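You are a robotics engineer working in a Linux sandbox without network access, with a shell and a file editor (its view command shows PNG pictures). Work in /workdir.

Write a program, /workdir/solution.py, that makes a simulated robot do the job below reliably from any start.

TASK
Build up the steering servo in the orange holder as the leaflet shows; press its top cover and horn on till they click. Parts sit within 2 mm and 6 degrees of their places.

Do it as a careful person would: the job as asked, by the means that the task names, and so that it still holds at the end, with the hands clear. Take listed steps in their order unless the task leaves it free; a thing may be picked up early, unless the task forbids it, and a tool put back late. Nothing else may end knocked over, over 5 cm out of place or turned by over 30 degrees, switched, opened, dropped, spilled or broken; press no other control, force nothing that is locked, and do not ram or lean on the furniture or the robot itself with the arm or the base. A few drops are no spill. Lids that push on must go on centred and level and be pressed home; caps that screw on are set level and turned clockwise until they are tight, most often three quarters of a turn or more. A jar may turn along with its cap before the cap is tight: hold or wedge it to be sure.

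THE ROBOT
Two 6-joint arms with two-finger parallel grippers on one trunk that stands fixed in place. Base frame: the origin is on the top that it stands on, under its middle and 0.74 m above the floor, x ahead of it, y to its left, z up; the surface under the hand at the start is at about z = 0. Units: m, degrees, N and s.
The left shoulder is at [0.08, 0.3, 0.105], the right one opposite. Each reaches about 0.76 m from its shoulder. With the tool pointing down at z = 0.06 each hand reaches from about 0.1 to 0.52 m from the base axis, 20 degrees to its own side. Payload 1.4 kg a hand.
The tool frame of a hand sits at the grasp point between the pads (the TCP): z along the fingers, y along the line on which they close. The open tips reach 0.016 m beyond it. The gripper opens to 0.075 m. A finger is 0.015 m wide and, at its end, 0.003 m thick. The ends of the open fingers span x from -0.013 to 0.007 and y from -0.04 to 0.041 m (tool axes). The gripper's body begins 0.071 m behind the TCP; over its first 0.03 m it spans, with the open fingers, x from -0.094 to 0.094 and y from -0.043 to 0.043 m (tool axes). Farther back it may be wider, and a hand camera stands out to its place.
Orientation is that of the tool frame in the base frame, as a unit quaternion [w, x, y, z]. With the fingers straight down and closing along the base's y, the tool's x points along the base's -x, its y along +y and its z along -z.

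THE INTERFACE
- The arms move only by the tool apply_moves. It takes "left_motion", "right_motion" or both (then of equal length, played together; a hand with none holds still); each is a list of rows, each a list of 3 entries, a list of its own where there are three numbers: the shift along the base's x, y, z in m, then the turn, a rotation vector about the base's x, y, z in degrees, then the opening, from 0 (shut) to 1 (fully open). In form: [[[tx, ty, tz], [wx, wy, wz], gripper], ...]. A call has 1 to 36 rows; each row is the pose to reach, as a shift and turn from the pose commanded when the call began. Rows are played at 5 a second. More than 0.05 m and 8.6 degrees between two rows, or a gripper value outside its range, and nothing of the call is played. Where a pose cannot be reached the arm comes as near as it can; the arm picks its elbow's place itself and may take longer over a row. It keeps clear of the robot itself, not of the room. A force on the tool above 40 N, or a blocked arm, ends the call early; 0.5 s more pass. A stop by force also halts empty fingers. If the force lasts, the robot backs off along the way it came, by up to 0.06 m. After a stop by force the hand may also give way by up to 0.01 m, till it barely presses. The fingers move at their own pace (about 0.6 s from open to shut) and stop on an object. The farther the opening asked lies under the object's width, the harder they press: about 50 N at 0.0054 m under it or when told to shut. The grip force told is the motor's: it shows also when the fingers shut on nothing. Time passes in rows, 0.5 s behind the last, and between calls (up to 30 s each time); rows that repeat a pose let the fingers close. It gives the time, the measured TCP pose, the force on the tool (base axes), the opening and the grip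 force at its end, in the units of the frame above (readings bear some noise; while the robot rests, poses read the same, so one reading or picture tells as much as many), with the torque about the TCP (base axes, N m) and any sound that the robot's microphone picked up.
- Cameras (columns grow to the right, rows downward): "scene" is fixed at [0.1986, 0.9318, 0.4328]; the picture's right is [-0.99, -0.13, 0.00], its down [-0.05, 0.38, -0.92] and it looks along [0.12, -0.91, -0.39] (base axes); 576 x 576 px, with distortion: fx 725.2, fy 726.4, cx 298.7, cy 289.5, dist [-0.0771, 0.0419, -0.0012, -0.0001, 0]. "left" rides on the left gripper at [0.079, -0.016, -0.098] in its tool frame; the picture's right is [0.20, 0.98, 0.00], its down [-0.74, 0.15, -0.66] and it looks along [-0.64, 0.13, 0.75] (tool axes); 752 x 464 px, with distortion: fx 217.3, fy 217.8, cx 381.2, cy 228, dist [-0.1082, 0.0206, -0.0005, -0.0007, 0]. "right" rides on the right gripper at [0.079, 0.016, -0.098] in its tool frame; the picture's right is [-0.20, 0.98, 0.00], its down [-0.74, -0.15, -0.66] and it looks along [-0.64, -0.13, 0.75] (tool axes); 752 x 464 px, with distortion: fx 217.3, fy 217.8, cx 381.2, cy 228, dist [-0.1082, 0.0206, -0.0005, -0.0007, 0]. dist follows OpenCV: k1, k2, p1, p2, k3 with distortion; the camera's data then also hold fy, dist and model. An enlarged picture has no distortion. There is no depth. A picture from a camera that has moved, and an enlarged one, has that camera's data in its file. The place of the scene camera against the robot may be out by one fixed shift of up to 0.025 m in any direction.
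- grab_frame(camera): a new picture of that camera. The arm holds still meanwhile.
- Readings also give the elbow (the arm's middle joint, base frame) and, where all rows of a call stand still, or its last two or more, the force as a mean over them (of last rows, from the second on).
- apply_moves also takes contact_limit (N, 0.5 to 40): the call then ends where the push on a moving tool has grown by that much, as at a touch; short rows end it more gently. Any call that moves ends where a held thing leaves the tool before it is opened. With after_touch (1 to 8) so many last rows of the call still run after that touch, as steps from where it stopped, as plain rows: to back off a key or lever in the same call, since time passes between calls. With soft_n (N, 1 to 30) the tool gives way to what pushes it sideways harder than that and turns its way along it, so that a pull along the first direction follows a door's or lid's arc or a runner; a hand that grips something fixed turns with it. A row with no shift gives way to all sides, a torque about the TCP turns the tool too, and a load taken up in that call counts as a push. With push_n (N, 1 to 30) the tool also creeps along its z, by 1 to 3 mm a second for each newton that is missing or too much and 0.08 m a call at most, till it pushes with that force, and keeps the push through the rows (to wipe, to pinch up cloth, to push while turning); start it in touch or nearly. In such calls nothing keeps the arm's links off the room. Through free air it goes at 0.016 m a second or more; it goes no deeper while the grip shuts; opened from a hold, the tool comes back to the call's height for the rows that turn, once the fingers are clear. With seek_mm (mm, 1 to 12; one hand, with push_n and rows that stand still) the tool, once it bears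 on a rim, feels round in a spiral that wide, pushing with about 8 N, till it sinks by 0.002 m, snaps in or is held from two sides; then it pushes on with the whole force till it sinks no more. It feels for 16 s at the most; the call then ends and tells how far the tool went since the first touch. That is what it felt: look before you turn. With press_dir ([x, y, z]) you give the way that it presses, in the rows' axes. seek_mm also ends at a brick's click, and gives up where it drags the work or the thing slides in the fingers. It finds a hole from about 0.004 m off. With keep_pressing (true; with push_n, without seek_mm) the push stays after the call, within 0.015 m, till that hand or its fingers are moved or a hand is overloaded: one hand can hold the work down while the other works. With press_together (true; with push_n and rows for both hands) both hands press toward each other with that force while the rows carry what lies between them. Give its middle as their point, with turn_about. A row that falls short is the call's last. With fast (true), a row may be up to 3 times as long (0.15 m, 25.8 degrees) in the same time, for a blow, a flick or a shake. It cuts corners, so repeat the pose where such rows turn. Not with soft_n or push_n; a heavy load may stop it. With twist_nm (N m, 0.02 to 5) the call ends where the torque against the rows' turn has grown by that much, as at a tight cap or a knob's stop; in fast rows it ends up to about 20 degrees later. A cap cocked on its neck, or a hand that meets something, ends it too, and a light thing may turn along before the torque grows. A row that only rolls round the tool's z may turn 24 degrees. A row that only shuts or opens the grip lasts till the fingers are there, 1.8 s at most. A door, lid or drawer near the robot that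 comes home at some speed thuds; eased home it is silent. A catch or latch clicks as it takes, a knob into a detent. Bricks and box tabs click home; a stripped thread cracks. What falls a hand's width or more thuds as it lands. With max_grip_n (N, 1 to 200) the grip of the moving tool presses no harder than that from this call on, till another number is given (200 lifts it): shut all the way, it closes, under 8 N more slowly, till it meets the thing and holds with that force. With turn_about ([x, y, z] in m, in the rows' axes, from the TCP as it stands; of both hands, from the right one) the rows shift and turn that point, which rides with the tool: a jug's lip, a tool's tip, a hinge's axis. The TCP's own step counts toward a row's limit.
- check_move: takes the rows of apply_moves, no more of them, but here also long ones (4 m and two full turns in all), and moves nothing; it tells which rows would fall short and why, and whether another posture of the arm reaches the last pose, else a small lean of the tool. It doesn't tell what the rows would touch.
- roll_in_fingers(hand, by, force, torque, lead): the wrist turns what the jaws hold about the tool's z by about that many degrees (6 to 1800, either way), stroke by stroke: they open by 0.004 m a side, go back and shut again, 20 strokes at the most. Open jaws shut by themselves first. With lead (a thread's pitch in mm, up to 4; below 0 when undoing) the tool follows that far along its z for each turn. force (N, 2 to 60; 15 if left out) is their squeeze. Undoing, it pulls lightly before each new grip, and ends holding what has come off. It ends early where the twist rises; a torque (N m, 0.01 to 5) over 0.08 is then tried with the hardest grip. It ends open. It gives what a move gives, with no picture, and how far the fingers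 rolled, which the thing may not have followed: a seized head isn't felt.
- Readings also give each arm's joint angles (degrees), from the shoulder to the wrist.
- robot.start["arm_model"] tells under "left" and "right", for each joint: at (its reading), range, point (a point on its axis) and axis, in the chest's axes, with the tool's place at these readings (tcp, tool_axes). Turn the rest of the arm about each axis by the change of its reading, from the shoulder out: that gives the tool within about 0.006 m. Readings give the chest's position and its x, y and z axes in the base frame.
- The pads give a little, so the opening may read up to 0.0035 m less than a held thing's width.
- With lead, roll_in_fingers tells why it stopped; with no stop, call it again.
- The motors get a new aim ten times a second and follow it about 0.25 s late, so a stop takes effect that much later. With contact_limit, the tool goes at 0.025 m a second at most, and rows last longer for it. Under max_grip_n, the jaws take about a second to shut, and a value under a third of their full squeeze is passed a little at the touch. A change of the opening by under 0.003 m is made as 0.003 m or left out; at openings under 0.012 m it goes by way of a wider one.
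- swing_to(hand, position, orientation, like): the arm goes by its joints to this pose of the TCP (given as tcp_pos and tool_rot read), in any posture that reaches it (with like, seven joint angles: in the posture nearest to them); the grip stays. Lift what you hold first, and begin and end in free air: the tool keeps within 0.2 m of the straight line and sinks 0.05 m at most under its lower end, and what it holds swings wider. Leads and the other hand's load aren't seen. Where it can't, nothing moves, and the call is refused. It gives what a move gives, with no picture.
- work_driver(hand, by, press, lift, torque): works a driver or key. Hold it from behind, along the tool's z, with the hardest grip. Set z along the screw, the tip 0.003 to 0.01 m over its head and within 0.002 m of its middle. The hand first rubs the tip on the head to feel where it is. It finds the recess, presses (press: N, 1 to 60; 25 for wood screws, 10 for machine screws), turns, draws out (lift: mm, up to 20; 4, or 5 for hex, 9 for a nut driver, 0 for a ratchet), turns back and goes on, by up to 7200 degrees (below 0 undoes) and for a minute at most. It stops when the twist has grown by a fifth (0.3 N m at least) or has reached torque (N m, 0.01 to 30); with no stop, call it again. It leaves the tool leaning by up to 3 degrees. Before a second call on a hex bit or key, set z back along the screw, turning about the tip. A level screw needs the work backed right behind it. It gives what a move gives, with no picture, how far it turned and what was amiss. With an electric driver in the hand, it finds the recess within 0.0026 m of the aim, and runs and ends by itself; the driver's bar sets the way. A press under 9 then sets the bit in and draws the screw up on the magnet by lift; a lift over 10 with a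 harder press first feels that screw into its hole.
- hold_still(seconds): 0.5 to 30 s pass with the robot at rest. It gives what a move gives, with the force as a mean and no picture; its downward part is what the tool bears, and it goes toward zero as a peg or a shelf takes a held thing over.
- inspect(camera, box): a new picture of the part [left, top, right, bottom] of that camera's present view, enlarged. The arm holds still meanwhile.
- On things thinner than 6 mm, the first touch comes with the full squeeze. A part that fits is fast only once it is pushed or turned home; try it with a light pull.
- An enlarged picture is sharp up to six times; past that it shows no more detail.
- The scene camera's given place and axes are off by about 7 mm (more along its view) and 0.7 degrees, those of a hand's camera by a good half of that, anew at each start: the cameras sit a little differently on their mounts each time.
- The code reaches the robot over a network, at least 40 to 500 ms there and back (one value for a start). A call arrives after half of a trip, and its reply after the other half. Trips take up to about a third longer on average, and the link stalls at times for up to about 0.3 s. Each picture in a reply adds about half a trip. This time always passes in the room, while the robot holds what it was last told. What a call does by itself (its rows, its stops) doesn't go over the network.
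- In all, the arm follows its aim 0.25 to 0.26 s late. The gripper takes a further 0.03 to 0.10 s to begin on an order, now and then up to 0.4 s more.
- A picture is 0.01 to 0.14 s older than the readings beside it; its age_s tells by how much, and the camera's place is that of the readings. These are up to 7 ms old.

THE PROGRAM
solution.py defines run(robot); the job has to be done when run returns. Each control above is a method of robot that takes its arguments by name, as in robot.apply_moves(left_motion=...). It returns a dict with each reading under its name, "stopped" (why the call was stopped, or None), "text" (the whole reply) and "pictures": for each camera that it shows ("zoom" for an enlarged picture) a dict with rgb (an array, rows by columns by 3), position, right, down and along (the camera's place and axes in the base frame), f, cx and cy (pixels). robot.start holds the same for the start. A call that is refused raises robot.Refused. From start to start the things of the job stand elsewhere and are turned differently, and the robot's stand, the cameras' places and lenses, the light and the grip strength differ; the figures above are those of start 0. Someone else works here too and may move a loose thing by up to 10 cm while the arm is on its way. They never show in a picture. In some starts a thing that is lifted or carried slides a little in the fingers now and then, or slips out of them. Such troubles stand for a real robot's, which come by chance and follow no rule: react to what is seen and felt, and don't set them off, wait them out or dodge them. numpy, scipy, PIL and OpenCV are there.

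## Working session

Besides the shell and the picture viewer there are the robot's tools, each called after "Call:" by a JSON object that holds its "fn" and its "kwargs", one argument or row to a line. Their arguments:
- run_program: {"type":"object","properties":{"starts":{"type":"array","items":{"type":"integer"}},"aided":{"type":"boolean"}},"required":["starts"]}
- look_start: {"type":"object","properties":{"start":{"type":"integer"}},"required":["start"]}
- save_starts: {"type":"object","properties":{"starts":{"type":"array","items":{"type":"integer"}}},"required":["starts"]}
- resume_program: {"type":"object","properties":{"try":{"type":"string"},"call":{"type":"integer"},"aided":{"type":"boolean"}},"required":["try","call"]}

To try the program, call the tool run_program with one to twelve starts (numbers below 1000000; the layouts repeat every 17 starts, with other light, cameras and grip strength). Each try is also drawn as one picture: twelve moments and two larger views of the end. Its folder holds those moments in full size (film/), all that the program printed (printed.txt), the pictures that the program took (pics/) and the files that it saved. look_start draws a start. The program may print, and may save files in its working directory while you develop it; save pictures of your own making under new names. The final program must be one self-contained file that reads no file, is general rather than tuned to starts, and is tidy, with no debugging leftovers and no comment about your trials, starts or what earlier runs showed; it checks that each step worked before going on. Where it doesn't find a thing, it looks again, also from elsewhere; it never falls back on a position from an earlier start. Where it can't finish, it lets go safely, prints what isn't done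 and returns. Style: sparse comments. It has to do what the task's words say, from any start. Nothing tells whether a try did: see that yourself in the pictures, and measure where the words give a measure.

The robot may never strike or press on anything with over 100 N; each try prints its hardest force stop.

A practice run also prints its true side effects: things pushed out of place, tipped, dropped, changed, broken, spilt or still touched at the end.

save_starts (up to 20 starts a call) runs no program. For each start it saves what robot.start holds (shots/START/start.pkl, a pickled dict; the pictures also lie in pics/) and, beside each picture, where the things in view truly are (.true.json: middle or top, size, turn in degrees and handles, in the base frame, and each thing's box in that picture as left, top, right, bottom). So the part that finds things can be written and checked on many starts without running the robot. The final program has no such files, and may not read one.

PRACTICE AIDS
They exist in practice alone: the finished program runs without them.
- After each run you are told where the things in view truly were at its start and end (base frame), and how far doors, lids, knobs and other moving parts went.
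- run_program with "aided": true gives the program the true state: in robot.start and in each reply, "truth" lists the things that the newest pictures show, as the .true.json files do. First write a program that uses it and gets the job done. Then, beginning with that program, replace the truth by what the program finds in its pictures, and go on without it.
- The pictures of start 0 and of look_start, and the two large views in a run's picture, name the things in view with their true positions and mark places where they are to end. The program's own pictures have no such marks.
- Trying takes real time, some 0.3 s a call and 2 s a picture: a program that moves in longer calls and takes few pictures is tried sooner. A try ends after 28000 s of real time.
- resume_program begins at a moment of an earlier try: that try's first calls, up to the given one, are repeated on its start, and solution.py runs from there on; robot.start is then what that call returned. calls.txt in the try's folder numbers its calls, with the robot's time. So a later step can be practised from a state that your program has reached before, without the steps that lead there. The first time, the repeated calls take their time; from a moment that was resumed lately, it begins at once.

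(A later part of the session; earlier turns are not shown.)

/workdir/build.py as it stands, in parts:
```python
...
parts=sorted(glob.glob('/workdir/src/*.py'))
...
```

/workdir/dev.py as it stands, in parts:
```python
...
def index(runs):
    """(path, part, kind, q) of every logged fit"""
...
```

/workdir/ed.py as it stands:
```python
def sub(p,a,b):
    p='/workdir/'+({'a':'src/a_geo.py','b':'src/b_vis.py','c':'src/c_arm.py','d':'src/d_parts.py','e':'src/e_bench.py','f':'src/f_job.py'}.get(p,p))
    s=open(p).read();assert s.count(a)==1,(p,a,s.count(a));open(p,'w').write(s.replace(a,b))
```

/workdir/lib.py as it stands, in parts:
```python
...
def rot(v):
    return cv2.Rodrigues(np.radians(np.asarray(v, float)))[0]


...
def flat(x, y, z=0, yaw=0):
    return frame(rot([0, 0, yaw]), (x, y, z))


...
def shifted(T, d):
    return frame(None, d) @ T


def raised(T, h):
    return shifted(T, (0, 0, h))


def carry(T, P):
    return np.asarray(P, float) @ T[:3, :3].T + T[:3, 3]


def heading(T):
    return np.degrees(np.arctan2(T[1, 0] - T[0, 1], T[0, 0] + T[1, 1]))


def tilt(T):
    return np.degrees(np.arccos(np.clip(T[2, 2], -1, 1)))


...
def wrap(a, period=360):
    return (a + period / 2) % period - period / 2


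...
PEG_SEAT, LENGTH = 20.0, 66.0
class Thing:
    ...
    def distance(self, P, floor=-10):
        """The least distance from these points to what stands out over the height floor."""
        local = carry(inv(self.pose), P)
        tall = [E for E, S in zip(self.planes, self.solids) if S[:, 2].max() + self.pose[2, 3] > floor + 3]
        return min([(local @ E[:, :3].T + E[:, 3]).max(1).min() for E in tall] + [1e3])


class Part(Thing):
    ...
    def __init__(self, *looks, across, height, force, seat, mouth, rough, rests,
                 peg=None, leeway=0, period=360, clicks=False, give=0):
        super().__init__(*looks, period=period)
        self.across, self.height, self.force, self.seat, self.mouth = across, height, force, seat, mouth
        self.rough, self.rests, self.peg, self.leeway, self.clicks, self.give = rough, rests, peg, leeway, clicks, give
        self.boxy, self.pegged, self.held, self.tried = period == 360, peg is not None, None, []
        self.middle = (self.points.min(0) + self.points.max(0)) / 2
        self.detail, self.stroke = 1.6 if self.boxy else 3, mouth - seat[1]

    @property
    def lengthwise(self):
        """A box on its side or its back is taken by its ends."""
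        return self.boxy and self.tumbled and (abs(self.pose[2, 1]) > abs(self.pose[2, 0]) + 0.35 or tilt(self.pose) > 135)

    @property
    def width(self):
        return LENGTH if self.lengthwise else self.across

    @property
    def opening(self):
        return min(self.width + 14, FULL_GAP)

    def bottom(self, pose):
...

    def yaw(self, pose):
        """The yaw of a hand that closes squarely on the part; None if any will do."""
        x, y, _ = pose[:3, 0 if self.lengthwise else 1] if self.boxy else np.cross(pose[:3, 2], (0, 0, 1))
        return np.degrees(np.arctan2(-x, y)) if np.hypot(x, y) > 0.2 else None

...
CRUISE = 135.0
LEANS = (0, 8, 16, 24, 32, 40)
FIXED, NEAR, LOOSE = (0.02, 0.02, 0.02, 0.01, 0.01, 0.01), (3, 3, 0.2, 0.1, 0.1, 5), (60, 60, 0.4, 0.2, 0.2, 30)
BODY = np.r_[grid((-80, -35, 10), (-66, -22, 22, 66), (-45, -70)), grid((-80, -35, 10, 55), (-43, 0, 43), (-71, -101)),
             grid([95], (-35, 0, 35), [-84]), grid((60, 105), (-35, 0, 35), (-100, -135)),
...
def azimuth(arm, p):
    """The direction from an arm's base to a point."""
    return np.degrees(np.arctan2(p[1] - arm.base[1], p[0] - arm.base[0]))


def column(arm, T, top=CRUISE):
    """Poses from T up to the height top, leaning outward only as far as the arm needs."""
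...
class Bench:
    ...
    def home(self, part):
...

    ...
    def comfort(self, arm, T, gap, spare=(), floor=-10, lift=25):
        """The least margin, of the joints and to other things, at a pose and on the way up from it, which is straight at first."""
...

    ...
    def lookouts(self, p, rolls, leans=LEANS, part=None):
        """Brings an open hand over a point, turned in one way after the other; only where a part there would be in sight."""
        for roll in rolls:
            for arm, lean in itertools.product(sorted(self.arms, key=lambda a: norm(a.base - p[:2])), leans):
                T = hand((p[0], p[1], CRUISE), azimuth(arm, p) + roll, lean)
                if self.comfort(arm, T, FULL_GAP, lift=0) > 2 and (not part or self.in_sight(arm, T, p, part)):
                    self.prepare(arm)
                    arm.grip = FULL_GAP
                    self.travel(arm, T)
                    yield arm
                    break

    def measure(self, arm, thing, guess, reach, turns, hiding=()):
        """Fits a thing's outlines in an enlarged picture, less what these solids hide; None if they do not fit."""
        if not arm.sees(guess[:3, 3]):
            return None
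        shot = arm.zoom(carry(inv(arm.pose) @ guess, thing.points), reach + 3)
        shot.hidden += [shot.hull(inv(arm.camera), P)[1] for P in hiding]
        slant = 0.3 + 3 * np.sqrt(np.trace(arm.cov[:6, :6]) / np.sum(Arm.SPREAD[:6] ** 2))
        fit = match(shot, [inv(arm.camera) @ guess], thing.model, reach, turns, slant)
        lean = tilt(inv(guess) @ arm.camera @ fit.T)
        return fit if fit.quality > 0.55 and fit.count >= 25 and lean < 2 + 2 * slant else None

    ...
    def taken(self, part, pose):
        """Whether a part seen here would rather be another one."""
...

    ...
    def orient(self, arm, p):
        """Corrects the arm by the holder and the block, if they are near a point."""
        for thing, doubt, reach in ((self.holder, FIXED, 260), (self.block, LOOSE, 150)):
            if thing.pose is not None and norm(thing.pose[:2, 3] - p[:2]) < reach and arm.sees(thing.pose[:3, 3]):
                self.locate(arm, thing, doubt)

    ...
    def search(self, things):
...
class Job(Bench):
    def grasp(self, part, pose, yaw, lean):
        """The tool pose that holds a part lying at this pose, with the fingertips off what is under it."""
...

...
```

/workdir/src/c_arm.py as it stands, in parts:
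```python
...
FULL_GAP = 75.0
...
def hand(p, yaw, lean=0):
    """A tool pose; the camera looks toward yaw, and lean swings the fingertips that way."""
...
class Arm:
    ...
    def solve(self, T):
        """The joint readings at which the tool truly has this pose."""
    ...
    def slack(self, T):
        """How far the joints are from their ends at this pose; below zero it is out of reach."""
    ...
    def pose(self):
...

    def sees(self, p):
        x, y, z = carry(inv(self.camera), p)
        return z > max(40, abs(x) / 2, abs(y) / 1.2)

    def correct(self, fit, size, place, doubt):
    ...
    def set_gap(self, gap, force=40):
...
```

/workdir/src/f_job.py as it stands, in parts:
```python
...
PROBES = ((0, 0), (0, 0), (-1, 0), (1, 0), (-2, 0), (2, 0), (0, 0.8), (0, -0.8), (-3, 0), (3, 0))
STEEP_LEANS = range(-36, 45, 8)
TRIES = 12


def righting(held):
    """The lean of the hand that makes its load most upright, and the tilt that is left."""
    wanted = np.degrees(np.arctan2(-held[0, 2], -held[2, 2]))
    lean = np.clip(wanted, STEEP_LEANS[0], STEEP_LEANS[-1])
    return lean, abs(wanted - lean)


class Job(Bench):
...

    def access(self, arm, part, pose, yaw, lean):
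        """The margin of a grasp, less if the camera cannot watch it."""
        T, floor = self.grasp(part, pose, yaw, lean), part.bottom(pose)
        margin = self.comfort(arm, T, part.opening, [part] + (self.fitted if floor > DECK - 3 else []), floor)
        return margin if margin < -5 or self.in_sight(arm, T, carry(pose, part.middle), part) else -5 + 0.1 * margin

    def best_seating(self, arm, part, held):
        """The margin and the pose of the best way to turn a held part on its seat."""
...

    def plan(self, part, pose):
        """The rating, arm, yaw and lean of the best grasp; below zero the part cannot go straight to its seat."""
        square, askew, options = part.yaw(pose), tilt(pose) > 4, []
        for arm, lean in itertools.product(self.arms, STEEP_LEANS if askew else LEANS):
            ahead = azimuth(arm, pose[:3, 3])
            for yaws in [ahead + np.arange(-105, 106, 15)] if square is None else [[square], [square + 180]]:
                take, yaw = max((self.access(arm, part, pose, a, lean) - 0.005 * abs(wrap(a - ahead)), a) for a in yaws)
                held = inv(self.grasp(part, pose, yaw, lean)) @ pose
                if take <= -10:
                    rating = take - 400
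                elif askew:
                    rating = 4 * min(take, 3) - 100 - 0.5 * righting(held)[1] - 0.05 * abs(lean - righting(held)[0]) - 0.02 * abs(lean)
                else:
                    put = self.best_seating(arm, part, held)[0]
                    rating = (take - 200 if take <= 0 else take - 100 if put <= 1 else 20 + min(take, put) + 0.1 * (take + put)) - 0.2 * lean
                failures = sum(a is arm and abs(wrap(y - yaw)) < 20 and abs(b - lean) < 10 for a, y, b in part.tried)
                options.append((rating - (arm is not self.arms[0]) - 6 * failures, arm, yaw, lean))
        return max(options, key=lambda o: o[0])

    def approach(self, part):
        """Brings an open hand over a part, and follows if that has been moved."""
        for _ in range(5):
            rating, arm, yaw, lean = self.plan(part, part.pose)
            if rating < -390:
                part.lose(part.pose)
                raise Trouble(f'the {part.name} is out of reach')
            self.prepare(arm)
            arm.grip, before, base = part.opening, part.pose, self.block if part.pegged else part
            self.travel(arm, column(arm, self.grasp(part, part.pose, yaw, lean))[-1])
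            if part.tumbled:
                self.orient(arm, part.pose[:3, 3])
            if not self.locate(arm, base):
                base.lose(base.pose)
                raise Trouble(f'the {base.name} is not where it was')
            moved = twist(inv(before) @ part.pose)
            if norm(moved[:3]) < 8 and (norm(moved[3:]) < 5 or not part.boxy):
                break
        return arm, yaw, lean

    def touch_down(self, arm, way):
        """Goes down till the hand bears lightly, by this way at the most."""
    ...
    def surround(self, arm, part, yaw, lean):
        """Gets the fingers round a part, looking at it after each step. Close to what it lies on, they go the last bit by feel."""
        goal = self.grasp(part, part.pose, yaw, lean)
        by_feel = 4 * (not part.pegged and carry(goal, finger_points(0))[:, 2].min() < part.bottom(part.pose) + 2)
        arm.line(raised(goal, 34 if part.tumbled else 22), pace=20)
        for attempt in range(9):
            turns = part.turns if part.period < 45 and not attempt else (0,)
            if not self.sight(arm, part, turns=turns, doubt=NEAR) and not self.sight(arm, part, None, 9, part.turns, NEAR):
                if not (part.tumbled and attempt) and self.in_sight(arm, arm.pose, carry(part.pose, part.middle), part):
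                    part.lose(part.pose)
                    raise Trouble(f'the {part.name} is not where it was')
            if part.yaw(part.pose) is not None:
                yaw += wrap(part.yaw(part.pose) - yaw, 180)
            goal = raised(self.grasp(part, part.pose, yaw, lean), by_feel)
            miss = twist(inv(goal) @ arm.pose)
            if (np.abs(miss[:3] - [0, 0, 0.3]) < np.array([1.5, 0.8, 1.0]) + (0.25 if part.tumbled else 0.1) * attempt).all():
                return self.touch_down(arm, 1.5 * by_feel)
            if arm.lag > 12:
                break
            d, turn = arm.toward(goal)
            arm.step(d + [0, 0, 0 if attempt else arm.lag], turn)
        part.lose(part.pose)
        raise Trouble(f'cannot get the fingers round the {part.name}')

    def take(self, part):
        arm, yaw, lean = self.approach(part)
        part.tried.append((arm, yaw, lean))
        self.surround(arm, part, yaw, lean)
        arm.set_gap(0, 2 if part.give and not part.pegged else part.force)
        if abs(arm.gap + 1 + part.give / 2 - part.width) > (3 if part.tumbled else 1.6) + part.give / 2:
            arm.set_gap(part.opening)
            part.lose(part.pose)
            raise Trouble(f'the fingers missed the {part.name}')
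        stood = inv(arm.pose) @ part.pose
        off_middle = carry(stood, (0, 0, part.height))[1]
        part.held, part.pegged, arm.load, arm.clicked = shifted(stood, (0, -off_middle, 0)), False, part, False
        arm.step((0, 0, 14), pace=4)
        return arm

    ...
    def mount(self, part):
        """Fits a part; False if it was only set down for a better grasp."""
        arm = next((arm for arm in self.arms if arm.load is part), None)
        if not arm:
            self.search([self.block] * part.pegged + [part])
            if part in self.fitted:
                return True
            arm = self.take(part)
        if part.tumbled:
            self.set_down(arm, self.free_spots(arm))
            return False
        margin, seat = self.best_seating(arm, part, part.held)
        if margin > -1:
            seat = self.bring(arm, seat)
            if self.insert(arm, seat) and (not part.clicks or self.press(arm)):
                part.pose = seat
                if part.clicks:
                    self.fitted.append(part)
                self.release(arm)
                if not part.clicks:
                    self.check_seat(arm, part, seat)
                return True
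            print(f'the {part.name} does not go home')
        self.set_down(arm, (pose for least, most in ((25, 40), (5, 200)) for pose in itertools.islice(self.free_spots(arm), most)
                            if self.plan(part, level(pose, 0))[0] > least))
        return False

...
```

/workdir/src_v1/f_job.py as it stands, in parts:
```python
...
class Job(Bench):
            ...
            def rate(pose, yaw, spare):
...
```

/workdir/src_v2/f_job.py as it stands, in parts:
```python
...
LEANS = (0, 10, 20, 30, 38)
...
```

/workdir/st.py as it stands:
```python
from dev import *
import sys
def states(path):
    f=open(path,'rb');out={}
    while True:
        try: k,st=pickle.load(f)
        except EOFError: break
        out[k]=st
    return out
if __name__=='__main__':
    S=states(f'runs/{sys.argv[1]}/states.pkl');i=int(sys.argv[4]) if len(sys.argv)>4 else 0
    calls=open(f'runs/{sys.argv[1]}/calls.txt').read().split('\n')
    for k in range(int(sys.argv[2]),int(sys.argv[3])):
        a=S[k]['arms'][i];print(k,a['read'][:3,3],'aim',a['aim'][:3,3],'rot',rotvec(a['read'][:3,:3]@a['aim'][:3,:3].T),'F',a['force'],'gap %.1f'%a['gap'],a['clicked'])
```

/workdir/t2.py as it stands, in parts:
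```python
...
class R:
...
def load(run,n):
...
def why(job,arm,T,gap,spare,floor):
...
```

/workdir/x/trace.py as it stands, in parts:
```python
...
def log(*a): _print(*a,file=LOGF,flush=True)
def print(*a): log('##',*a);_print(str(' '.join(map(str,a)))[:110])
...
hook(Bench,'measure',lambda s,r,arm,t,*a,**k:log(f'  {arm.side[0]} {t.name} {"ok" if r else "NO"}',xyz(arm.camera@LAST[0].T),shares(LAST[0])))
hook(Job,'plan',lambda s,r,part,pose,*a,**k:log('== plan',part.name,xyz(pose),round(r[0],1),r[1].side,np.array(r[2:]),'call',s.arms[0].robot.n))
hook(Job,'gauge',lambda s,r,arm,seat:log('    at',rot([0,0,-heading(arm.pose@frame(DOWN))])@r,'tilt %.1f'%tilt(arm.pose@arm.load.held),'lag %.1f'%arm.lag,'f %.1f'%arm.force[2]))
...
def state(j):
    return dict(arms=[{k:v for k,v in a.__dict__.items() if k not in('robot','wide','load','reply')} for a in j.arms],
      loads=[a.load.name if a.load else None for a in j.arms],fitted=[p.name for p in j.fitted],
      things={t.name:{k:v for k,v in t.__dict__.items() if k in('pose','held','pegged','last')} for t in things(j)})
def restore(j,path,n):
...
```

```bash
cd /workdir && python3 rec.py 033 t; grep -v -E "peek|  r[0-9]" runs/033_start43/log.txt | grep -A14 "plan black" | cut -c1-170 | head -24; echo; grep -v -E "peek|  r[0-9]" runs/033_start39/log.txt | grep -A60 "case slipped" | cut -c1-190 | head -70
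```

```text
033_start34 
   [black gear SLIP] q0.71/71/t0 OK T0,0,0 
   [ball bearing SLIP] q0.64/32/t50 OK T56 down q0.91/66/t0 OK T0 
   [dust seal SLIP] q0.94/46/t0 OK T0 
   [horn SLIP] q0.84/88/t179 OK T180 down q0.94/92/t0 OK T0 [The servo is built.]
033_start35 
   [case SLIP] q0.97/94/t0 OK T0 
   [brass gear SLIP] OK T0,0,0 
   [ball bearing SLIP] q0.89/63/t0 OK T0 
   [dust seal SLIP] q0.96/40/t41 OK T41 down q0.72/34/t0 OK T0 
   [dust seal SLIP] q0.92/44/t0 OK T0 
   [dust seal SLIP] q0.93/44/t0 OK T0 [left arm cannot get there] [dust seal is not down on its seat] OK T0 [horn is not where it was] q0.95/95/t0 OK T0 [The servo is built.]
033_start36 
   [brass gear SLIP] q0.78/64/t141 OK T0,143,0 down q0.73/78/t0 OK T0,0,55 [black gear is not where it was] q0.71/50/t53 OK T0,0,55 
   [black gear SLIP] q0.63/55/t0 OK T0,0,0 
   [top cover SLIP] q0.85/105/t0 OK T0 
   [dust seal SLIP] q0.92/44/t0 OK T0 [fingers missed dust seal] q0.95/47/t0 OK T180 
   [dust seal SLIP] q0.95/48/t0 OK T180 [The servo is built.]
033_start37 
   [white gear SLIP] q0.66/59/t0 OK T0,0,0 
   [black gear SLIP] q0.67/46/t39 OK T0,0,40 down q0.72/73/t0 OK T0,0,0 
   [output gear SLIP] q0.68/68/t0 OK T0 
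   [dust seal SLIP] q0.93/45/t0 OK T180 [The servo is built.]
033_start38 [case is not where it was] q0.67/36/t0 OK T0 [case is out of reach] q0.64/34/t0 OK T0 [case is out of reach] q0.65/34/t0 OK T0 [case is out of reach] q0.65/34/t0 OK T0 [case is out of reach] q0.65/34/t0 OK T0 [case is out of reach] q0.64/32/t0 OK T0 [case is out of reach] q0.64/33/t0 OK T0 [case is out of reach] q0.65/34/t0 OK T0 [case is out of reach] q0.64/32/t0 OK T0 [case is out of reach] q0.65/34/t0 OK T0 [case is out of reach] q0.64/34/t0 OK T0 [case is out of reach] [Not done: case, white gear, brass gear, black gear, output gear, ball bearing, top cover, dust seal, horn]
033_start39 
   [case SLIP] OK T8 
   [white gear SLIP] q0.69/23/t68 q0.44/16/t109 q0.39/15/t49 no T0,0,0 q0.62/53/t0 OK T0,0,0 [white gear does not go home] down [white gear does not go home] down [white gear does not go home] down [white gear is not down on its seat] q0.58/43/t0 OK T0,0,0 [cannot get fingers round white gear] q0.59/44/t0 OK T0,0,0 [stopped in row 4 (left hand): held thing left tool; commanded pose is now measured one] 
   [white gear SLIP] q0.47/22/t45 q0.36/8/t88 q0.34/15/t19 no T29,0,0 q0.38/17/t20 q0.34/13/t45 q0.34/11/t87 no T29,0,0 q0.00/0/t? q0.00/0/t? q0.36/12/t137 no T29,0,0 [cannot find white gear] q0.28/9/t71 q0.47/22/t90 q0.00/0/t? no T29,0,0 q0.36/14/t65 q0.37/18/t18 q0.00/0/t? no T29,0,0 q0.67/20/t69 q0.00/0/t? q0.36/10/t46 no T29,0,0 [cannot find white gear] q0.37/19/t0 no T29,0,0 q0.40/15/t86 q0.37/18/t0 q0.62/18/t69 no T29,0,0 q0.70/22/t70 OK T29,0,0 [fingers missed white gear] no T29,0,0 q0.23/5/t71 q0.23/4/t135 no T29,0,0 q0.30/9/t44 q0.28/8/t43 q0.44/17/t48 no T29,0,0 [cannot find white gear] [Not done: white gear, brass gear, black gear, output gear, ball bearing, top cover, dust seal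, horn]
033_start40 
   [brass gear SLIP] q0.65/57/t0 OK T0,0,0 
   [black gear SLIP] OK T0,0,0 [peg block is not where it was] [peg block is not where it was] [peg block is not where it was] [peg block is not where it was] [peg block is not where it was] [peg block is not where it was] [peg block is not where it was] [peg block is not where it was] [peg block is not where it was] [peg block is not where it was] [peg block is not where it was] [Not done: black gear, output gear, ball bearing, top cover, dust seal, horn]
033_start41 [case is not where it was] q0.00/0/t? q0.13/7/t180 q0.61/39/t0 OK T0 [case is out of reach] q0.00/0/t? q0.00/0/t? q0.61/40/t0 OK T0 [case is out of reach] q0.00/0/t? q0.61/39/t0 OK T0 [case is out of reach] q0.00/0/t? q0.00/0/t? no T0 [case is out of reach] q0.00/0/t? q0.92/112/t0 OK T0 [case is out of reach] q0.00/0/t? q0.85/91/t0 OK T0 [case is out of reach] q0.00/0/t? q0.36/18/t0 q0.90/130/t0 OK T0 [case is out of reach] q0.00/0/t? q0.91/101/t0 OK T0 [case is out of reach] q0.00/0/t? q0.00/0/t? no T0 q0.00/0/t? q0.00/0/t? q0.37/19/t0 no T0 [case is out of reach] q0.00/0/t? q0.00/0/t? q0.92/109/t0 OK T0 [case is out of reach] q0.00/0/t? q0.00/0/t? no T0 q0.00/0/t? q0.00/0/t? q0.35/17/t0 no T0 [case is out of reach] [Not done: case, white gear, brass gear, black gear, output gear, ball bearing, top cover, dust seal, horn]
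033_start42 
   [case SLIP] q0.85/84/t88 OK T90 down q0.99/98/t0 OK T0 
   [black gear SLIP] q0.68/67/t0 OK T0,0,0 
   [output gear SLIP] q0.66/65/t0 OK T0 
   [dust seal SLIP] q0.93/45/t0 OK T0 [The servo is built.]
033_start43 
   [case SLIP] q0.94/107/t0 OK T0 [peg block is not where it was] [peg block is not where it was] [peg block is not where it was] [peg block is not where it was] [peg block is not where it was] [peg block is not where it was] [peg block is not where it was] [peg block is not where it was] [peg block is not where it was] [peg block is not where it was] [peg block is not where it was] [peg block is not where it was] [Not done: black gear, output gear, ball bearing, top cover, dust seal, horn]
== plan black gear (623.6,334.7,20.0 yaw -153.9 tilt 0.0) 27.4 left [ 3.52 32.  ] call 175
  l peg block NO (621.1,333.6,95.9 yaw -150.4 tilt 3.7) f068 q=0.85 n=133 [bore:0.67 teeth:0.90]
  ! take the peg block is not where it was f068 q=0.85 n=133 [bore:0.67 teeth:0.90]
## the peg block is not where it was
  l peg block ok (564.6,334.4,1.0 yaw -154.2 tilt 0.5) f069 q=1.00 n=190 [slab:1.00]
== plan black gear (622.5,334.3,20.0 yaw -154.0 tilt 0.0) 27.4 left [ 3.47 32.  ] call 181
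  l peg block NO (641.1,335.7,7.5 yaw -154.4 tilt 12.0) f069 q=1.00 n=190 [slab:1.00]
  ! take the peg block is not where it was f069 q=1.00 n=190 [slab:1.00]
## the peg block is not where it was
  l peg block ok (564.7,333.8,0.3 yaw -154.0 tilt 0.4) f070 q=1.00 n=189 [slab:1.00]
== plan black gear (622.6,333.1,20.0 yaw -154.1 tilt 0.0) 27.4 left [ 3.35 32.  ] call 186
  l peg block NO (645.5,336.8,11.4 yaw -154.3 tilt 12.2) f070 q=1.00 n=189 [slab:1.00]
  ! take the peg block is not where it was f070 q=1.00 n=189 [slab:1.00]
## the peg block is not where it was
  l peg block ok (563.6,334.5,-0.1 yaw -153.8 tilt 0.3) f071 q=1.00 n=193 [slab:1.00]
== plan black gear (621.9,334.1,20.0 yaw -153.8 tilt 0.0) 27.4 left [ 3.47 32.  ] call 191
  l peg block NO (640.4,338.6,2.9 yaw -153.8 tilt 11.3) f071 q=1.00 n=193 [slab:1.00]
  ! take the peg block is not where it was f071 q=1.00 n=193 [slab:1.00]
## the peg block is not where it was
  l peg block ok (563.4,334.3,-0.1 yaw -153.8 tilt 0.2) f072 q=1.00 n=193 [slab:1.00]
== plan black gear (621.7,333.9,20.0 yaw -153.9 tilt 0.0) 27.4 left [ 3.44 32.  ] call 196
  l peg block NO (641.6,333.9,6.1 yaw -154.2 tilt 11.4) f072 q=1.00 n=193 [slab:1.00]
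  ! take the peg block is not where it was f072 q=1.00 n=193 [slab:1.00]
## the peg block is not where it was

## the case slipped out of the fingers
    combing [395.28 168.25   0.  ] call 48
  l holder ok (389.4,161.9,-1.2 yaw -135.4 tilt 0.5) f015 q=0.77 n=307 [frame:0.62 plate:0.98 rim:0.25 screws:0.88]
  l case ok (384.9,162.6,13.8 yaw -138.7 tilt 0.8) f016 q=0.67 n=90 [body:0.73 motor:0.71 pins:0.00]
    comb True (384.9,162.6,6.0 yaw -138.7 tilt 0.0)
    TRUTH [([0.386, 0.169, 0.041], 8)]
== plan white gear (483.7,243.4,20.0 yaw -133.3 tilt 0.0) 34.0 left [-52.62   0.  ] call 50
  l peg block ok (542.0,265.1,2.5 yaw -132.8 tilt 0.3) f017 q=1.00 n=240 [slab:1.00]
  l white gear ok (486.4,243.1,20.0 yaw -133.0 tilt 0.3) f018 q=0.98 n=169 [bore:1.00 teeth:0.97]
  l white gear ok (486.2,244.1,20.1 yaw -132.8 tilt 0.2) f019 q=0.96 n=167 [bore:1.00 teeth:0.95]
    took [ 2.   -0.01 14.11] gap 20.9 call 58
== will drop white gear 13
## the white gear slipped out of the fingers
    combing [384.3  162.61   0.  ] call 63
  l holder ok (389.1,162.5,-1.3 yaw -135.6 tilt 0.4) f020 q=0.93 n=287 [frame:1.00 plate:0.95 rim:0.73 screws:0.79]
  l white gear NO (384.5,169.7,35.9 yaw -135.8 tilt 0.3) f021 q=0.23 n=40 [bore:0.08 teeth:0.25]
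  l holder ok (389.7,163.1,0.0 yaw -135.5 tilt 0.2) f022 q=0.92 n=273 [frame:1.00 plate:0.92 rim:0.72 screws:0.86]
  l holder ok (389.0,161.7,0.1 yaw -135.9 tilt 0.2) f023 q=0.92 n=252 [frame:1.00 plate:0.88 rim:0.92 screws:0.97]
    examined [387.38 181.42  18.26] -> [381.87 165.56  12.75] q 0.69 m 23 (379.1,168.7,11.1 yaw 41.0 tilt 68.7)
  l holder ok (390.7,162.5,1.0 yaw -135.5 tilt 0.3) f025 q=0.97 n=294 [frame:1.00 plate:0.99 rim:0.90 screws:0.79]
  l holder ok (388.5,163.3,-0.6 yaw -135.5 tilt 0.1) f026 q=0.81 n=309 [frame:0.66 plate:0.93 rim:0.75 screws:0.69]
    examined [361.95 153.01  17.36] -> [352.88 143.83  41.27] q 0.44 m 16 (355.8,146.9,42.8 yaw -43.8 tilt 109.9)
  l holder ok (389.3,163.8,-0.4 yaw -135.6 tilt 0.3) f028 q=0.97 n=261 [frame:1.00 plate:0.99 rim:1.00 screws:0.88]
  l holder ok (389.9,163.4,-0.1 yaw -135.4 tilt 0.6) f029 q=0.92 n=377 [frame:0.98 plate:0.91 rim:0.86 screws:0.83]
  l holder ok (389.3,163.9,-0.4 yaw -135.6 tilt 0.3) f030 q=1.00 n=266 [frame:1.00 plate:1.00 rim:0.96 screws:1.00]
    examined [377.74 203.09   0.98] -> [382.24 203.6    6.57] q 0.39 m 15 (380.0,206.1,3.6 yaw 40.6 tilt 49.3)
    comb False 
    TRUTH [([0.47, 0.257, 0.016], 0), ([0.557, 0.327, 0.025], 0), ([0.595, 0.292, 0.025], 0)]
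    combing [384.3  162.61   0.  ] call 102
  l holder ok (388.3,160.7,-0.2 yaw -135.6 tilt 0.5) f032 q=0.96 n=319 [frame:0.97 plate:1.00 rim:0.75 screws:0.90]
  l white gear NO (382.8,171.0,44.6 yaw -138.9 tilt 0.1) f033 q=0.24 n=43 [bore:0.00 teeth:0.28]
  l peg block ok (544.8,268.5,0.9 yaw -132.8 tilt 0.6) f034 q=0.96 n=143 [slab:0.96]
  l peg block ok (544.9,265.8,0.5 yaw -132.8 tilt 0.6) f035 q=0.94 n=176 [slab:0.94]
    examined [470.66 249.76  16.57] -> [472.52 252.25  12.78] q 0.62 m 53 (472.5,252.2,8.3 yaw 0.0 tilt 0.3)
    comb True (472.5,252.2,12.0 yaw 0.0 tilt 0.0)
    TRUTH [([0.47, 0.257, 0.016], 0), ([0.557, 0.327, 0.025], 0), ([0.595, 0.292, 0.025], 0)]
== plan white gear (472.5,252.2,12.0 yaw 0.0 tilt 0.0) 33.0 left [-21.61   0.  ] call 141
  l white gear ok (470.7,252.1,13.1 yaw 4.0 tilt 0.2) f037 q=0.99 n=166 [bore:1.00 teeth:0.99]
  l white gear ok (468.8,250.5,12.2 yaw 3.9 tilt 0.1) f038 q=0.98 n=170 [bore:1.00 teeth:0.98]
  l white gear ok (468.4,249.6,12.3 yaw 3.9 tilt 0.2) f039 q=0.98 n=171 [bore:1.00 teeth:0.98]
  l white gear ok (468.4,249.0,12.4 yaw 3.8 tilt 0.1) f040 q=0.99 n=174 [bore:1.00 teeth:0.99]
  l white gear ok (468.1,249.5,11.9 yaw 3.8 tilt 0.1) f041 q=0.98 n=171 [bore:1.00 teeth:0.98]
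  l white gear ok (468.2,250.1,12.0 yaw 3.9 tilt 0.1) f042 q=0.99 n=173 [bore:1.00 teeth:0.99]
    took [ 2.36 -0.01 16.04] gap 20.9 call 159
  l holder ok (389.6,163.2,-0.2 yaw -135.8 tilt 0.3) f043 q=0.96 n=263 [frame:1.00 plate:1.00 rim:0.69 screws:0.94]
    load [ 2.26  0.01 15.83] change [ 0.09 -0.02  0.2   0.75  0.16 -0.05] f044 q=0.85 n=94 [bore:0.95 teeth:0.82] gap 20.9
  l holder ok (389.5,163.1,-0.1 yaw -135.6 tilt 0.2) f045 q=0.94 n=338 [frame:0.92 plate:0.99 rim:0.65 screws:0.95]
    at [-1.47  0.67 16.83] tilt 0.6 lag -0.6 f 0.2
  l holder ok (389.3,163.0,-0.3 yaw -135.5 tilt 0.2) f046 q=0.98 n=338 [frame:1.00 plate:1.00 rim:0.79 screws:0.97]
    at [-0.42 -0.56  4.25] tilt 0.9 lag 3.4 f 0.5
  l holder ok (389.3,163.0,-0.0 yaw -135.6 tilt 0.1) f047 q=0.96 n=336 [frame:0.98 plate:1.00 rim:0.68 screws:0.93]
    at [-0.18  1.92  2.66] tilt 0.3 lag 6.0 f 0.5
  l holder ok (389.3,163.4,0.1 yaw -135.5 tilt 0.1) f048 q=0.96 n=338 [frame:0.99 plate:1.00 rim:0.67 screws:0.95]
    at [ 0.03 -1.37 -2.07] tilt 0.3 lag 4.0 f 1.5
  l holder ok (389.4,163.2,0.0 yaw -135.5 tilt 0.1) f049 q=0.96 n=338 [frame:0.99 plate:1.00 rim:0.68 screws:0.93]
    at [-0.62 -0.5  -1.67] tilt 0.3 lag 3.4 f 1.2
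  l holder ok (389.6,163.4,0.1 yaw -135.4 tilt 0.1) f050 q=0.96 n=332 [frame:0.99 plate:1.00 rim:0.67 screws:0.90]
    at [ 0.2   0.31 -0.02] tilt 0.1 lag 4.2 f 0.1
    lower, call 174
  l holder ok (389.7,163.1,-0.6 yaw -135.6 tilt 0.1) f051 q=0.96 n=331 [frame:0.99 plate:1.00 rim:0.72 screws:0.93]
    at [ 0.42  0.25 21.67] tilt 0.3 lag 11.5 f 5.3
```

```bash
cd /workdir && grep -E "== plan|examined" runs/033_start38/log.txt | head -4;grep -E "== plan|examined" runs/033_start41/log.txt | head -6; python3 - <<'E'
from t2 import *
for run in ('033_start38','033_start41'):
  m=re.findall(r'plan case \(([-\d.]+),([-\d.]+),[-\d.]+ yaw ([-\d.]+).*call (\d+)',open(f'runs/{run}/log.txt').read())[1]
  job=load(run,int(m[3]));part=job.parts[0];pose=flat(float(m[0]),float(m[1]),0,float(m[2]));arm=job.arms[0]
  print(run,m)
  for yaw in float(m[2])+np.array([0,90,-90,180]):
    for lean in (-32,-16,0,16,32):
      T=job.grasp(part,pose,yaw,lean);g=46 if abs(wrap(yaw-float(m[2]),180))<1 else 75
      if arm.slack(T)>-15: print('%.0f'%yaw,lean,round(job.comfort(arm,T,g,[part],0),1),np.round(arm.solve(T)),*why(job,arm,T,g,[part],0),'top slack %.0f'%arm.slack(column(arm,raised(T,25))[-1]))
E
python3 -c "
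import pickle
s=pickle.load(open('/workdir/shots/38/start.pkl','rb'));print(s['arm_model']['left']['range'])"
```

```text
== plan case (216.0,191.7,0.0 yaw 14.6 tilt 0.0) 31.4 left [14.57  0.  ] call 27
    examined [178.59 256.04  29.63] -> [179.16 255.34  30.03] q 0.67 m 36 (179.2,255.3,0.3 yaw 8.1 tilt 0.0)
== plan case (179.2,255.3,0.0 yaw 8.1 tilt 0.0) -425.6 right [ 8.1 16. ] call 53
    examined [178.56 255.81  31.18] -> [178.94 255.44  30.37] q 0.64 m 34 (178.9,255.4,0.6 yaw 8.0 tilt 0.1)
== plan case (139.9,66.6,0.0 yaw -20.1 tilt 0.0) 33.5 left [-20.15   0.  ] call 26
    examined [59.85 60.53 31.59] -> [59.85 60.53 31.59] q 0.00 m 0 
    examined [299.71 135.33  41.29] -> [297.96 146.59  49.81] q 0.13 m 7 (298.0,146.6,79.6 yaw -13.4 tilt 180.0)
    examined [31.1  72.43 31.71] -> [49.55 62.26 36.23] q 0.61 m 39 (49.6,62.3,6.5 yaw 158.4 tilt 0.0)
== plan case (49.5,62.3,0.0 yaw 158.4 tilt 0.0) -415.3 left [158.42  24.  ] call 60
    examined [59.74 58.65 35.29] -> [59.74 58.65 35.29] q 0.00 m 0 
033_start38 ('179.2', '255.3', '8.1', '53')
8 -32 -22.3 [ -5.  14. 125.  75.  -7.  11.] slack 13 {} 245 top slack -10
8 -16 -5.0 [ -8.  -3. 133.  68.  -4.  15.] slack 20 {'pedestal': np.float64(-5.0)} 304 top slack 6
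8 0 -28.4 [-12. -21. 142.  62.   0.  20.] slack 26 {'pedestal': np.float64(-28.4)} 360 top slack 6
8 16 -29.5 [-21. -39. 150.  59.   8.  27.] slack 25 {'pedestal': np.float64(-29.5)} 409 top slack 9
8 32 -36.7 [-38. -56. 156.  60.  23.  41.] slack 19 {'pedestal': np.float64(-36.7)} 445 top slack 11
98 -32 -11.7 [ 42. -16. 153.  66. -26.  52.] slack 22 {'pedestal': np.float64(-10.2)} 436 top slack -5
98 -16 -10.1 [ 25. -32. 152.  67. -15.  72.] slack 21 {'pedestal': np.float64(-10.1)} 432 top slack -3
98 0 -8.4 [  2. -36. 149.  70.   0.  96.] slack 18 {'pedestal': np.float64(-5.6)} 416 top slack -3
98 16 -20.5 [-21. -29. 145.  75.  14. 120.] slack -2 {'pedestal': np.float64(-10.1)} 380 top slack -2
-82 -32 -16.7 [-52.   7. 133.  71.  16. -27.] slack 17 {'pedestal': np.float64(13.1)} 251 top slack -7
-82 -16 9.4 [-45.  -9. 139.  67.  10. -36.] slack 21 {'pedestal': np.float64(16.0)} 309 top slack 6
-82 0 8.2 [-35. -25. 144.  64.   0. -47.] slack 24 {'pedestal': np.float64(13.3)} 362 top slack 6
-82 16 -0.9 [-17. -36. 148.  64. -14. -64.] slack 24 {'pedestal': np.float64(-0.9)} 402 top slack 6
-82 32 -9.0 [  7. -37. 150.  69. -32. -89.] slack 19 {'pedestal': np.float64(-9.0)} 421 top slack -2
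188 -32 -50.6 [-102.  -45.  164.   76.   30.  -67.] slack 11 {'pedestal': np.float64(-50.6)} 442 top slack -11
188 -16 -44.7 [ -64.  -55.  159.   75.   16. -109.] slack 9 {'pedestal': np.float64(-44.7)} 443 top slack -5
033_start41 ('49.5', '62.3', '158.4', '60')
158 -32 -33.5 [-129.   -1.  139.   53.   30.  -70.] slack 16 {'mast': np.float64(-27.5)} 492 top slack 10
158 -16 -25.5 [-118.   -9.  138.   54.   15.  -83.] slack 27 {'mast': np.float64(-19.5)} 471 top slack 10
158 0 -25.7 [-105.  -11.  135.   58.   -1.  -96.] slack 22 {'mast': np.float64(-19.7)} 439 top slack 7
158 16 -30.6 [ -92.   -6.  129.   65.  -16. -110.] slack 8 {'mast': np.float64(-24.6)} 395 top slack 6
158 32 -29.6 [ -81.    4.  123.   74.  -27. -125.] slack -7 {'mast': np.float64(-14.5)} 337 top slack -7
248 -32 -16.7 [-101.   32.   98.   83.    6.   -9.] slack 5 {'mast': np.float64(-32.8)} 363 top slack 1
248 -16 -45.1 [-99.  17. 110.  70.   3. -12.] slack 18 {'mast': np.float64(-17.0)} 385 top slack 6
248 0 -36.8 [-97.   2. 123.  57.  -1. -15.] slack 31 {'mast': np.float64(-30.8)} 400 top slack 9
248 16 -25.7 [-93. -14. 136.  45.  -6. -18.] slack 39 {'mast': np.float64(-19.7)} 407 top slack 21
248 32 0.5 [-87. -29. 149.  33. -15. -21.] slack 26 {'mast': np.float64(6.5), 'pedestal': np.float64(17.0)} 407 top slack 32
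338 -32 -7.9 [-68.  20. 116.  71. -23.  42.] slack 17 {'mast': np.float64(-1.9)} 237 top slack 6
338 -16 -10.2 [-74.   7. 122.  63. -13.  52.] slack 25 {'mast': np.float64(-4.2)} 301 top slack 5
338 0 -24.8 [-83.  -3. 128.  57.  -1.  62.] slack 31 {'mast': np.float64(-18.8)} 360 top slack 8
338 16 -33.5 [-94. -10. 133.  54.  14.  72.] slack 34 {'mast': np.float64(-27.5)} 408 top slack 11
338 32 -27.7 [-108.  -12.  136.   54.   31.   85.] slack 33 {'mast': np.float64(-21.7)} 447 top slack 11
[[-148.0, 173.0], [-88.0, 118.0], [0.0, 0.0], [2.0, 175.0], [-88.0, 88.0], [2.0, 178.0], [-118.0, 118.0]]
```

```bash
cd /workdir && python3 - <<'E'
from ed import sub
sub('d','''        self.detail, self.stroke = 1.6 if self.boxy else 3, mouth - seat[1]

    @property
    def lengthwise(self):
        """A box on its side or its back is taken by its ends."""
        return self.boxy and self.tumbled and (abs(self.pose[2, 1]) > abs(self.pose[2, 0]) + 0.35 or tilt(self.pose) > 135)

    @property
    def width(self):
        return LENGTH if self.lengthwise else self.across

    @property
    def opening(self):
        return min(self.width + 14, FULL_GAP)
''','''        self.detail, self.stroke, self.width = 1.6 if self.boxy else 3, mouth - seat[1], across

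    def widths(self, pose):
        """The widths by which it can be taken. A box on its side or its back is taken by its ends."""
        if self.boxy and (abs(pose[2, 1]) > abs(pose[2, 0]) + 0.35 or tilt(pose) > 135):
            return [LENGTH]
        return [self.across, LENGTH] if self.boxy and tilt(pose) < 4 else [self.across]
''')
sub('d','''    def yaw(self, pose):
        """The yaw of a hand that closes squarely on the part; None if any will do."""
        x, y, _ = pose[:3, 0 if self.lengthwise else 1] if''','''    def yaw(self, pose, width):
        """The yaw of a hand that closes squarely on this width; None if any will do."""
        x, y, _ = pose[:3, 0 if width == LENGTH else 1] if''')
sub('f','''def righting(held):''','''def opening(width):
    return min(width + 14, FULL_GAP)


def righting(held):''')
sub('f','''    def access(self, arm, part, pose, yaw, lean):''','''    def access(self, arm, part, pose, width, yaw, lean):''')
sub('f','''self.comfort(arm, T, part.opening, [part] +''','''self.comfort(arm, T, opening(width), [part] +''')
s=open('src/f_job.py').read()
a=s.index('    def plan(self');b=s.index('    def approach(self')
s=s[:a]+'''    def rate(self, arm, part, pose, width, yaws, lean):
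        """The best of these grasps. Below zero the part cannot go straight to its seat."""
        ahead = azimuth(arm, pose[:3, 3])
        take, yaw = max((self.access(arm, part, pose, width, a, lean) - 0.005 * abs(wrap(a - ahead)), a) for a in yaws)
        held = inv(self.grasp(part, pose, yaw, lean)) @ pose
        if take <= -10:
            rating = take - 400
        elif tilt(pose) > 4:
            rating = 4 * min(take, 3) - 100 - 0.5 * righting(held)[1] - 0.05 * abs(lean - righting(held)[0]) - 0.02 * abs(lean)
        else:
            put = self.best_seating(arm, part, held)[0] if width == part.across else -20
            rating = take - 200 if take <= 0 else take - 100 if put <= 1 else 20 + min(take, put) + 0.1 * (take + put)
            rating -= 0.2 * abs(lean) + 3 * (lean < 0) + 3 * (width == LENGTH)
        failures = sum(g.arm is arm and abs(wrap(g.yaw - yaw)) < 20 and abs(g.lean - lean) < 10 for g in part.tried)
        return Grasp(rating - (arm is not self.arms[0]) - 6 * failures, arm, width, yaw, lean)

    def plan(self, part, pose):
        grasps = []
        for arm, width, lean in itertools.product(self.arms, part.widths(pose), STEEP_LEANS if tilt(pose) > 4 else LEANS + BACK_LEANS):
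            square = part.yaw(pose, width)
            for yaws in [azimuth(arm, pose[:3, 3]) + np.arange(-105, 106, 15)] if square is None else [[square], [square + 180]]:
                grasps.append(self.rate(arm, part, pose, width, yaws, lean))
        return max(grasps, key=lambda g: g.rating)

'''+s[b:]
open('src/f_job.py','w').write(s)
sub('f','''STEEP_LEANS = range(-36, 45, 8)
TRIES = 12
''','''BACK_LEANS, STEEP_LEANS = (-8, -16, -24), range(-36, 45, 8)
TRIES = 12

Grasp = collections.namedtuple('Grasp', 'rating arm width yaw lean')
''')
sub('f','''            rating, arm, yaw, lean = self.plan(part, part.pose)
''','''            rating, arm, part.width, yaw, lean = grasp = self.plan(part, part.pose)
''')
sub('f','''arm.grip, before, base = part.opening, part.pose''','''arm.grip, before, base = opening(part.width), part.pose''')
sub('f','''                break
        return arm, yaw, lean
''','''                break
        part.tried.append(grasp)
        return arm, yaw, lean
''')
sub('f','''        part.tried.append((arm, yaw, lean))
''','')
sub('f','''            if part.yaw(part.pose) is not None:
                yaw += wrap(part.yaw(part.pose) - yaw, 180)''','''            if part.yaw(part.pose, part.width) is not None:
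                yaw += wrap(part.yaw(part.pose, part.width) - yaw, 180)''')
sub('f','''arm.set_gap(part.opening)''','''arm.set_gap(opening(part.width))''')
sub('f','''        if margin > -1:
            seat = self.bring''','''        if margin > -1 and part.width == part.across:
            seat = self.bring''')
sub('e','''            for arm, lean in itertools.product(sorted(self.arms, key=lambda a: norm(a.base - p[:2])), leans):
                T = hand((p[0], p[1], CRUISE), azimuth(arm, p) + roll, lean)
''','''            for arm, aside, lean in itertools.product(sorted(self.arms, key=lambda a: norm(a.base - p[:2])), ASIDE, leans):
                yaw = azimuth(arm, p) + roll
                T = hand(carry(flat(p[0], p[1], CRUISE, yaw), aside), yaw, lean)
''')
sub('e','''LEANS = (0, 8, 16, 24, 32, 40)
''','''LEANS = (0, 8, 16, 24, 32, 40)
ASIDE = ((0, 0, 0), (45, 0, 0), (-45, 0, 0), (0, 45, 0), (0, -45, 0))
''')
sub('c','''    def sees(self, p):
        x, y, z = carry(inv(self.camera), p)
        return z > max(40, abs(x) / 2, abs(y) / 1.2)
''','''    def sees(self, thing, pose):
        """Whether a thing at this pose is in front of the camera and at least partly in its picture."""
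        x, y, z = carry(inv(self.camera) @ pose, thing.points).T
        return z.min() > 20 and (z > np.maximum(np.abs(x) / 1.8, np.abs(y) / 1.1)).any()
''')
sub('e','''arm.sees(guess[:3, 3])''','''arm.sees(thing, guess)''')
sub('e','''arm.sees(thing.pose[:3, 3])''','''arm.sees(thing, thing.pose)''')
sub('x/trace.py',"np.array(r[2:])","np.array(r[2:],float)")
sub('x/trace.py',"if k in('pose','held','pegged','last')","if k in('pose','held','pegged','last','width')")
E
grep -n "opening\|lengthwise" src/*.py; python3 build.py; cat > reach.py <<'E'
from t2 import *
import time
L={}
for d in sorted(glob.glob('runs/02[3-8]_start*')+glob.glob('runs/033_start*')):
    try: l=[x for x in open(d+'/log.txt') if x.startswith('== survey')][0]
    except Exception: continue
    L[int(d.split('start')[1])%17]={n.strip():flat(float(x),float(y),0,float(a)) for n,x,y,a in re.findall(r'([a-z ]+) \(([-\d.]+),([-\d.]+),[-\d.]+ yaw ([-\d.]+)',l[10:])}
def layout(k):
    r=R();r.start=pickle.load(open('shots/0/start.pkl','rb'));job=Job(r)
    for t in [job.holder,job.block,job.leaflet]+job.parts:
        if t.name in L[k]: t.pose=L[k][t.name]
    for p in job.parts:
        if p.pegged: p.pose=job.home(p)
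    return job
def fit_up_to(job,i):
    for p in job.parts[:i]: p.pose=job.seat(p);job.fitted.append(p)
if __name__=='__main__':
    print(sorted(L));rng=np.random.default_rng(int(sys.argv[1]));tot=collections.Counter()
    for k in sorted(L):
        for i in (0,6,8):
            job=layout(k);fit_up_to(job,i);part=job.parts[i];home=part.pose
            t=time.time();g=job.plan(part,home);out=[f'{g.rating:.0f}/{g.lean} {time.time()-t:.1f}s |']
            n=0
            while n<5:
                a=rng.uniform(0,360);T=shifted(home,rot([0,0,a])@[rng.uniform(60,100),0,0])@flat(0,0,0,rng.uniform(-15,15))
                P=carry(T,part.points)
                if min(o.distance(np.r_[P,T[None,:3,3]]) for o in job.things if o is not part)<8: continue
                n+=1;part.pose=T;g=job.plan(part,T);tier='ok' if g.rating>0 else 'regrasp' if g.rating>-150 else 'tight' if g.rating>-390 else 'OUT';tot[tier]+=1
                out.append(f'{g.rating:.0f}' if g.rating>-150 else f'{g.rating:.0f}@{T[0,3]:.0f},{T[1,3]:.0f},{heading(T):.0f}')
            print(k,part.name,*out,flush=True)
    print(tot)
E
timeout 550 python3 reach.py 1
```

```text
src/c_arm.py:59:        self.gap = reply[self.side + '_opening'] * 1e3
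src/f_job.py:11:def opening(width):
src/f_job.py:33:        margin = self.comfort(arm, T, opening(width), [part] + (self.fitted if floor > DECK - 3 else []), floor)
src/f_job.py:82:            arm.grip, before, base = opening(part.width), part.pose, self.block if part.pegged else part
src/f_job.py:130:            arm.set_gap(opening(part.width))
[0, 1, 2, 3, 4, 5, 6, 7, 8, 9, 10, 11, 13, 14, 15, 16]
0 case 34/0 0.2s | 32 32 32 33 34
0 top cover 32/8 0.2s | 34 34 34 31 32
0 horn 34/0 0.7s | 34 34 34 34 34
1 case 34/0 0.2s | 34 34 34 34 34
1 top cover 34/0 0.2s | 34 34 34 34 34
1 horn 34/0 0.6s | 34 32 34 34 34
2 case 33/0 0.2s | 33 33 33 22 33
2 top cover 33/0 0.1s | 33 33 17 33 33
2 horn 26/0 0.7s | 33 33 33 33 33
3 case 34/0 0.3s | 34 34 34 32 30
3 top cover 28/0 0.2s | 34 34 -209@163,261,108 34 34
3 horn 34/0 1.2s | 34 34 34 34 34
4 case 34/0 0.2s | 26 28 34 34 34
4 top cover 34/0 0.2s | 26 34 25 32 34
4 horn 34/0 1.0s | 34 29 34 34 33
5 case 34/0 0.2s | 34 34 34 34 34
5 top cover 32/8 0.2s | 32 32 32 32 21
5 horn 33/0 1.1s | 33 34 34 34 34
6 case 34/0 0.2s | 25 33 34 32 34
6 top cover 24/0 0.1s | 22 27 27 34 27
6 horn 34/0 1.2s | 33 34 29 29 34
7 case 34/0 0.3s | 34 34 34 34 34
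7 top cover 34/0 0.2s | 34 34 34 34 34
7 horn 24/32 1.0s | 33 34 34 34 34
8 case 31/16 0.2s | 33 24 33 28 28
8 top cover 34/0 0.3s | 16 31 34 24 34
8 horn 32/0 1.2s | 34 34 34 34 34
9 case 32/8 0.2s | -99 32 -102 -104 19
9 top cover 32/8 0.2s | 32 32 32 32 31
9 horn 34/0 0.9s | 34 33 32 34 33
10 case 34/0 0.2s | 33 34 34 34 32
10 top cover 32/0 0.2s | 21 -89 32 33 33
10 horn 33/0 1.2s | 34 27 34 21 26
11 case 34/0 0.3s | 34 34 34 34 34
11 top cover 33/0 0.2s | 32 32 33 33 33
11 horn 22/40 1.1s | 26 21 34 34 34
13 case 32/8 0.2s | 32 32 32 34 33
13 top cover 29/0 0.1s | 34 -96 -98 34 34
13 horn 34/0 1.2s | 34 34 34 34 34
14 case 34/0 0.2s | 23 33 33 34 34
14 top cover 30/8 0.2s | 25 19 33 -100 34
14 horn 22/40 1.1s | 34 34 26 34 34
15 case 34/0 0.2s | 34 34 34 34 34
15 top cover 34/0 0.2s | 34 31 28 32 34
15 horn 34/0 1.0s | 29 34 32 29 34
16 case 34/0 0.2s | 34 25 34 34 32
16 top cover 34/0 0.2s | 28 -100 32 25 -99
16 horn 30/0 0.7s | 22 23 32 -218@291,-203,31 22
Counter({'ok': 229, 'regrasp': 9, 'tight': 2})
```

```bash
cd /workdir && python3 - <<'E'
import glob,re,collections,numpy as np
D=collections.defaultdict(list)
for d in sorted(glob.glob('runs/02[4-8]_start*')+glob.glob('runs/033_start*')):
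    try: L=open(d+'/log.txt').read().split('\n')
    except Exception: continue
    for i,l in enumerate(L):
        if l.startswith('    set ') and not l.startswith('    set down'):
            m=re.search(r'\(([-\d.]+),([-\d.]+),([-\d.]+) yaw ([-\d.]+) tilt ([\d.]+)\) f\d+ q=([\d.]+) n=(\d+) \[(.*)\]',L[i-1])
            h=re.search(r'\(([-\d.]+),([-\d.]+),([-\d.]+) yaw ([-\d.]+)',L[i-2])
            if m and h: D[l[8:]].append([float(m[3]),(float(m[4])-float(h[4])+90)%180-90,float(m[5]),float(m[6]),int(m[7])]+[float(x.split(':')[1]) for x in m[8].split()][:3])
np.set_printoptions(precision=2,suppress=True,linewidth=150)
for k,v in D.items():
    n=min(map(len,v));a=np.array([x[:n] for x in v]);print(k,len(a));print(np.percentile(a,[0,5,50,95,100],axis=0))
E
```

```text
case 29
[[  4.9   -0.6    0.     0.92 112.     0.94   0.79   0.25]
 [  4.94  -0.46   0.     0.93 121.     0.94   0.96   0.55]
 [  5.7   -0.1    0.2    0.97 151.     1.     1.     0.8 ]
 [  6.16   0.46   0.86   0.99 195.6    1.     1.     0.85]
 [  6.2    0.7    1.     0.99 202.     1.     1.     0.89]]
white gear 29
[[ 44.7  -85.     0.1    0.75 138.     0.33   0.83]
 [ 44.8  -83.56   0.1    0.77 139.2    0.4    0.84]
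 [ 45.1   17.9    0.3    0.84 147.     0.61   0.88]
 [ 45.3   86.52   0.4    0.88 154.     0.76   0.92]
 [ 45.5   89.6    0.6    0.89 155.     0.88   0.93]]
brass gear 28
[[ 47.7  -84.9    0.     0.71 133.     0.36   0.76]
 [ 48.4  -52.21   0.04   0.72 135.     0.45   0.77]
 [ 49.2   14.95   0.1    0.8  147.     0.64   0.83]
 [ 49.8   84.29   0.3    0.88 160.3    0.76   0.93]
 [ 49.9   85.7    0.4    0.89 168.     0.81   0.95]]
black gear 26
[[ 51.9  -70.3    0.     0.71 109.     0.44   0.77]
 [ 52.82 -62.75   0.1    0.74 113.     0.48   0.79]
 [ 53.2   35.7    0.2    0.83 150.     0.64   0.88]
 [ 54.12  77.35   0.3    0.92 166.75   0.82   0.94]
 [ 54.3   85.     0.4    0.93 170.     0.88   0.96]]
output gear 25
[[ 57.2  -74.4    0.     0.82 112.     0.5    0.79]
 [ 58.24 -71.32   0.     0.83 113.6    1.     0.8 ]
 [ 58.9   -8.1    0.2    0.89 125.     1.     0.88]
 [ 59.1   65.8    0.3    0.94 130.8    1.     0.95]
 [ 59.2   84.     0.4    0.97 137.     1.     0.97]]
ball bearing 24
[[ 65.   -87.9    0.     0.82 107.     1.     0.71   0.52]
 [ 65.1  -82.86   0.02   0.83 111.45   1.     0.79   0.55]
 [ 65.7   25.2    0.2    0.9  125.5    1.     0.92   0.77]
 [ 66.2   71.88   0.3    0.94 135.7    1.     1.     0.85]
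 [ 66.2   79.7    0.4    0.94 139.     1.     1.     0.89]]
dust seal 17
[[ 74.1  -76.4    0.1    0.78  52.     0.34   0.79]
 [ 74.5  -69.12   0.1    0.8   64.8    0.38   0.82]
 [ 76.1  -15.2    0.2    0.87  79.     0.69   0.9 ]
 [ 76.34  81.04   0.32   0.9   86.     1.     0.93]
 [ 76.5   81.2    0.4    0.91  90.     1.     0.97]]
```

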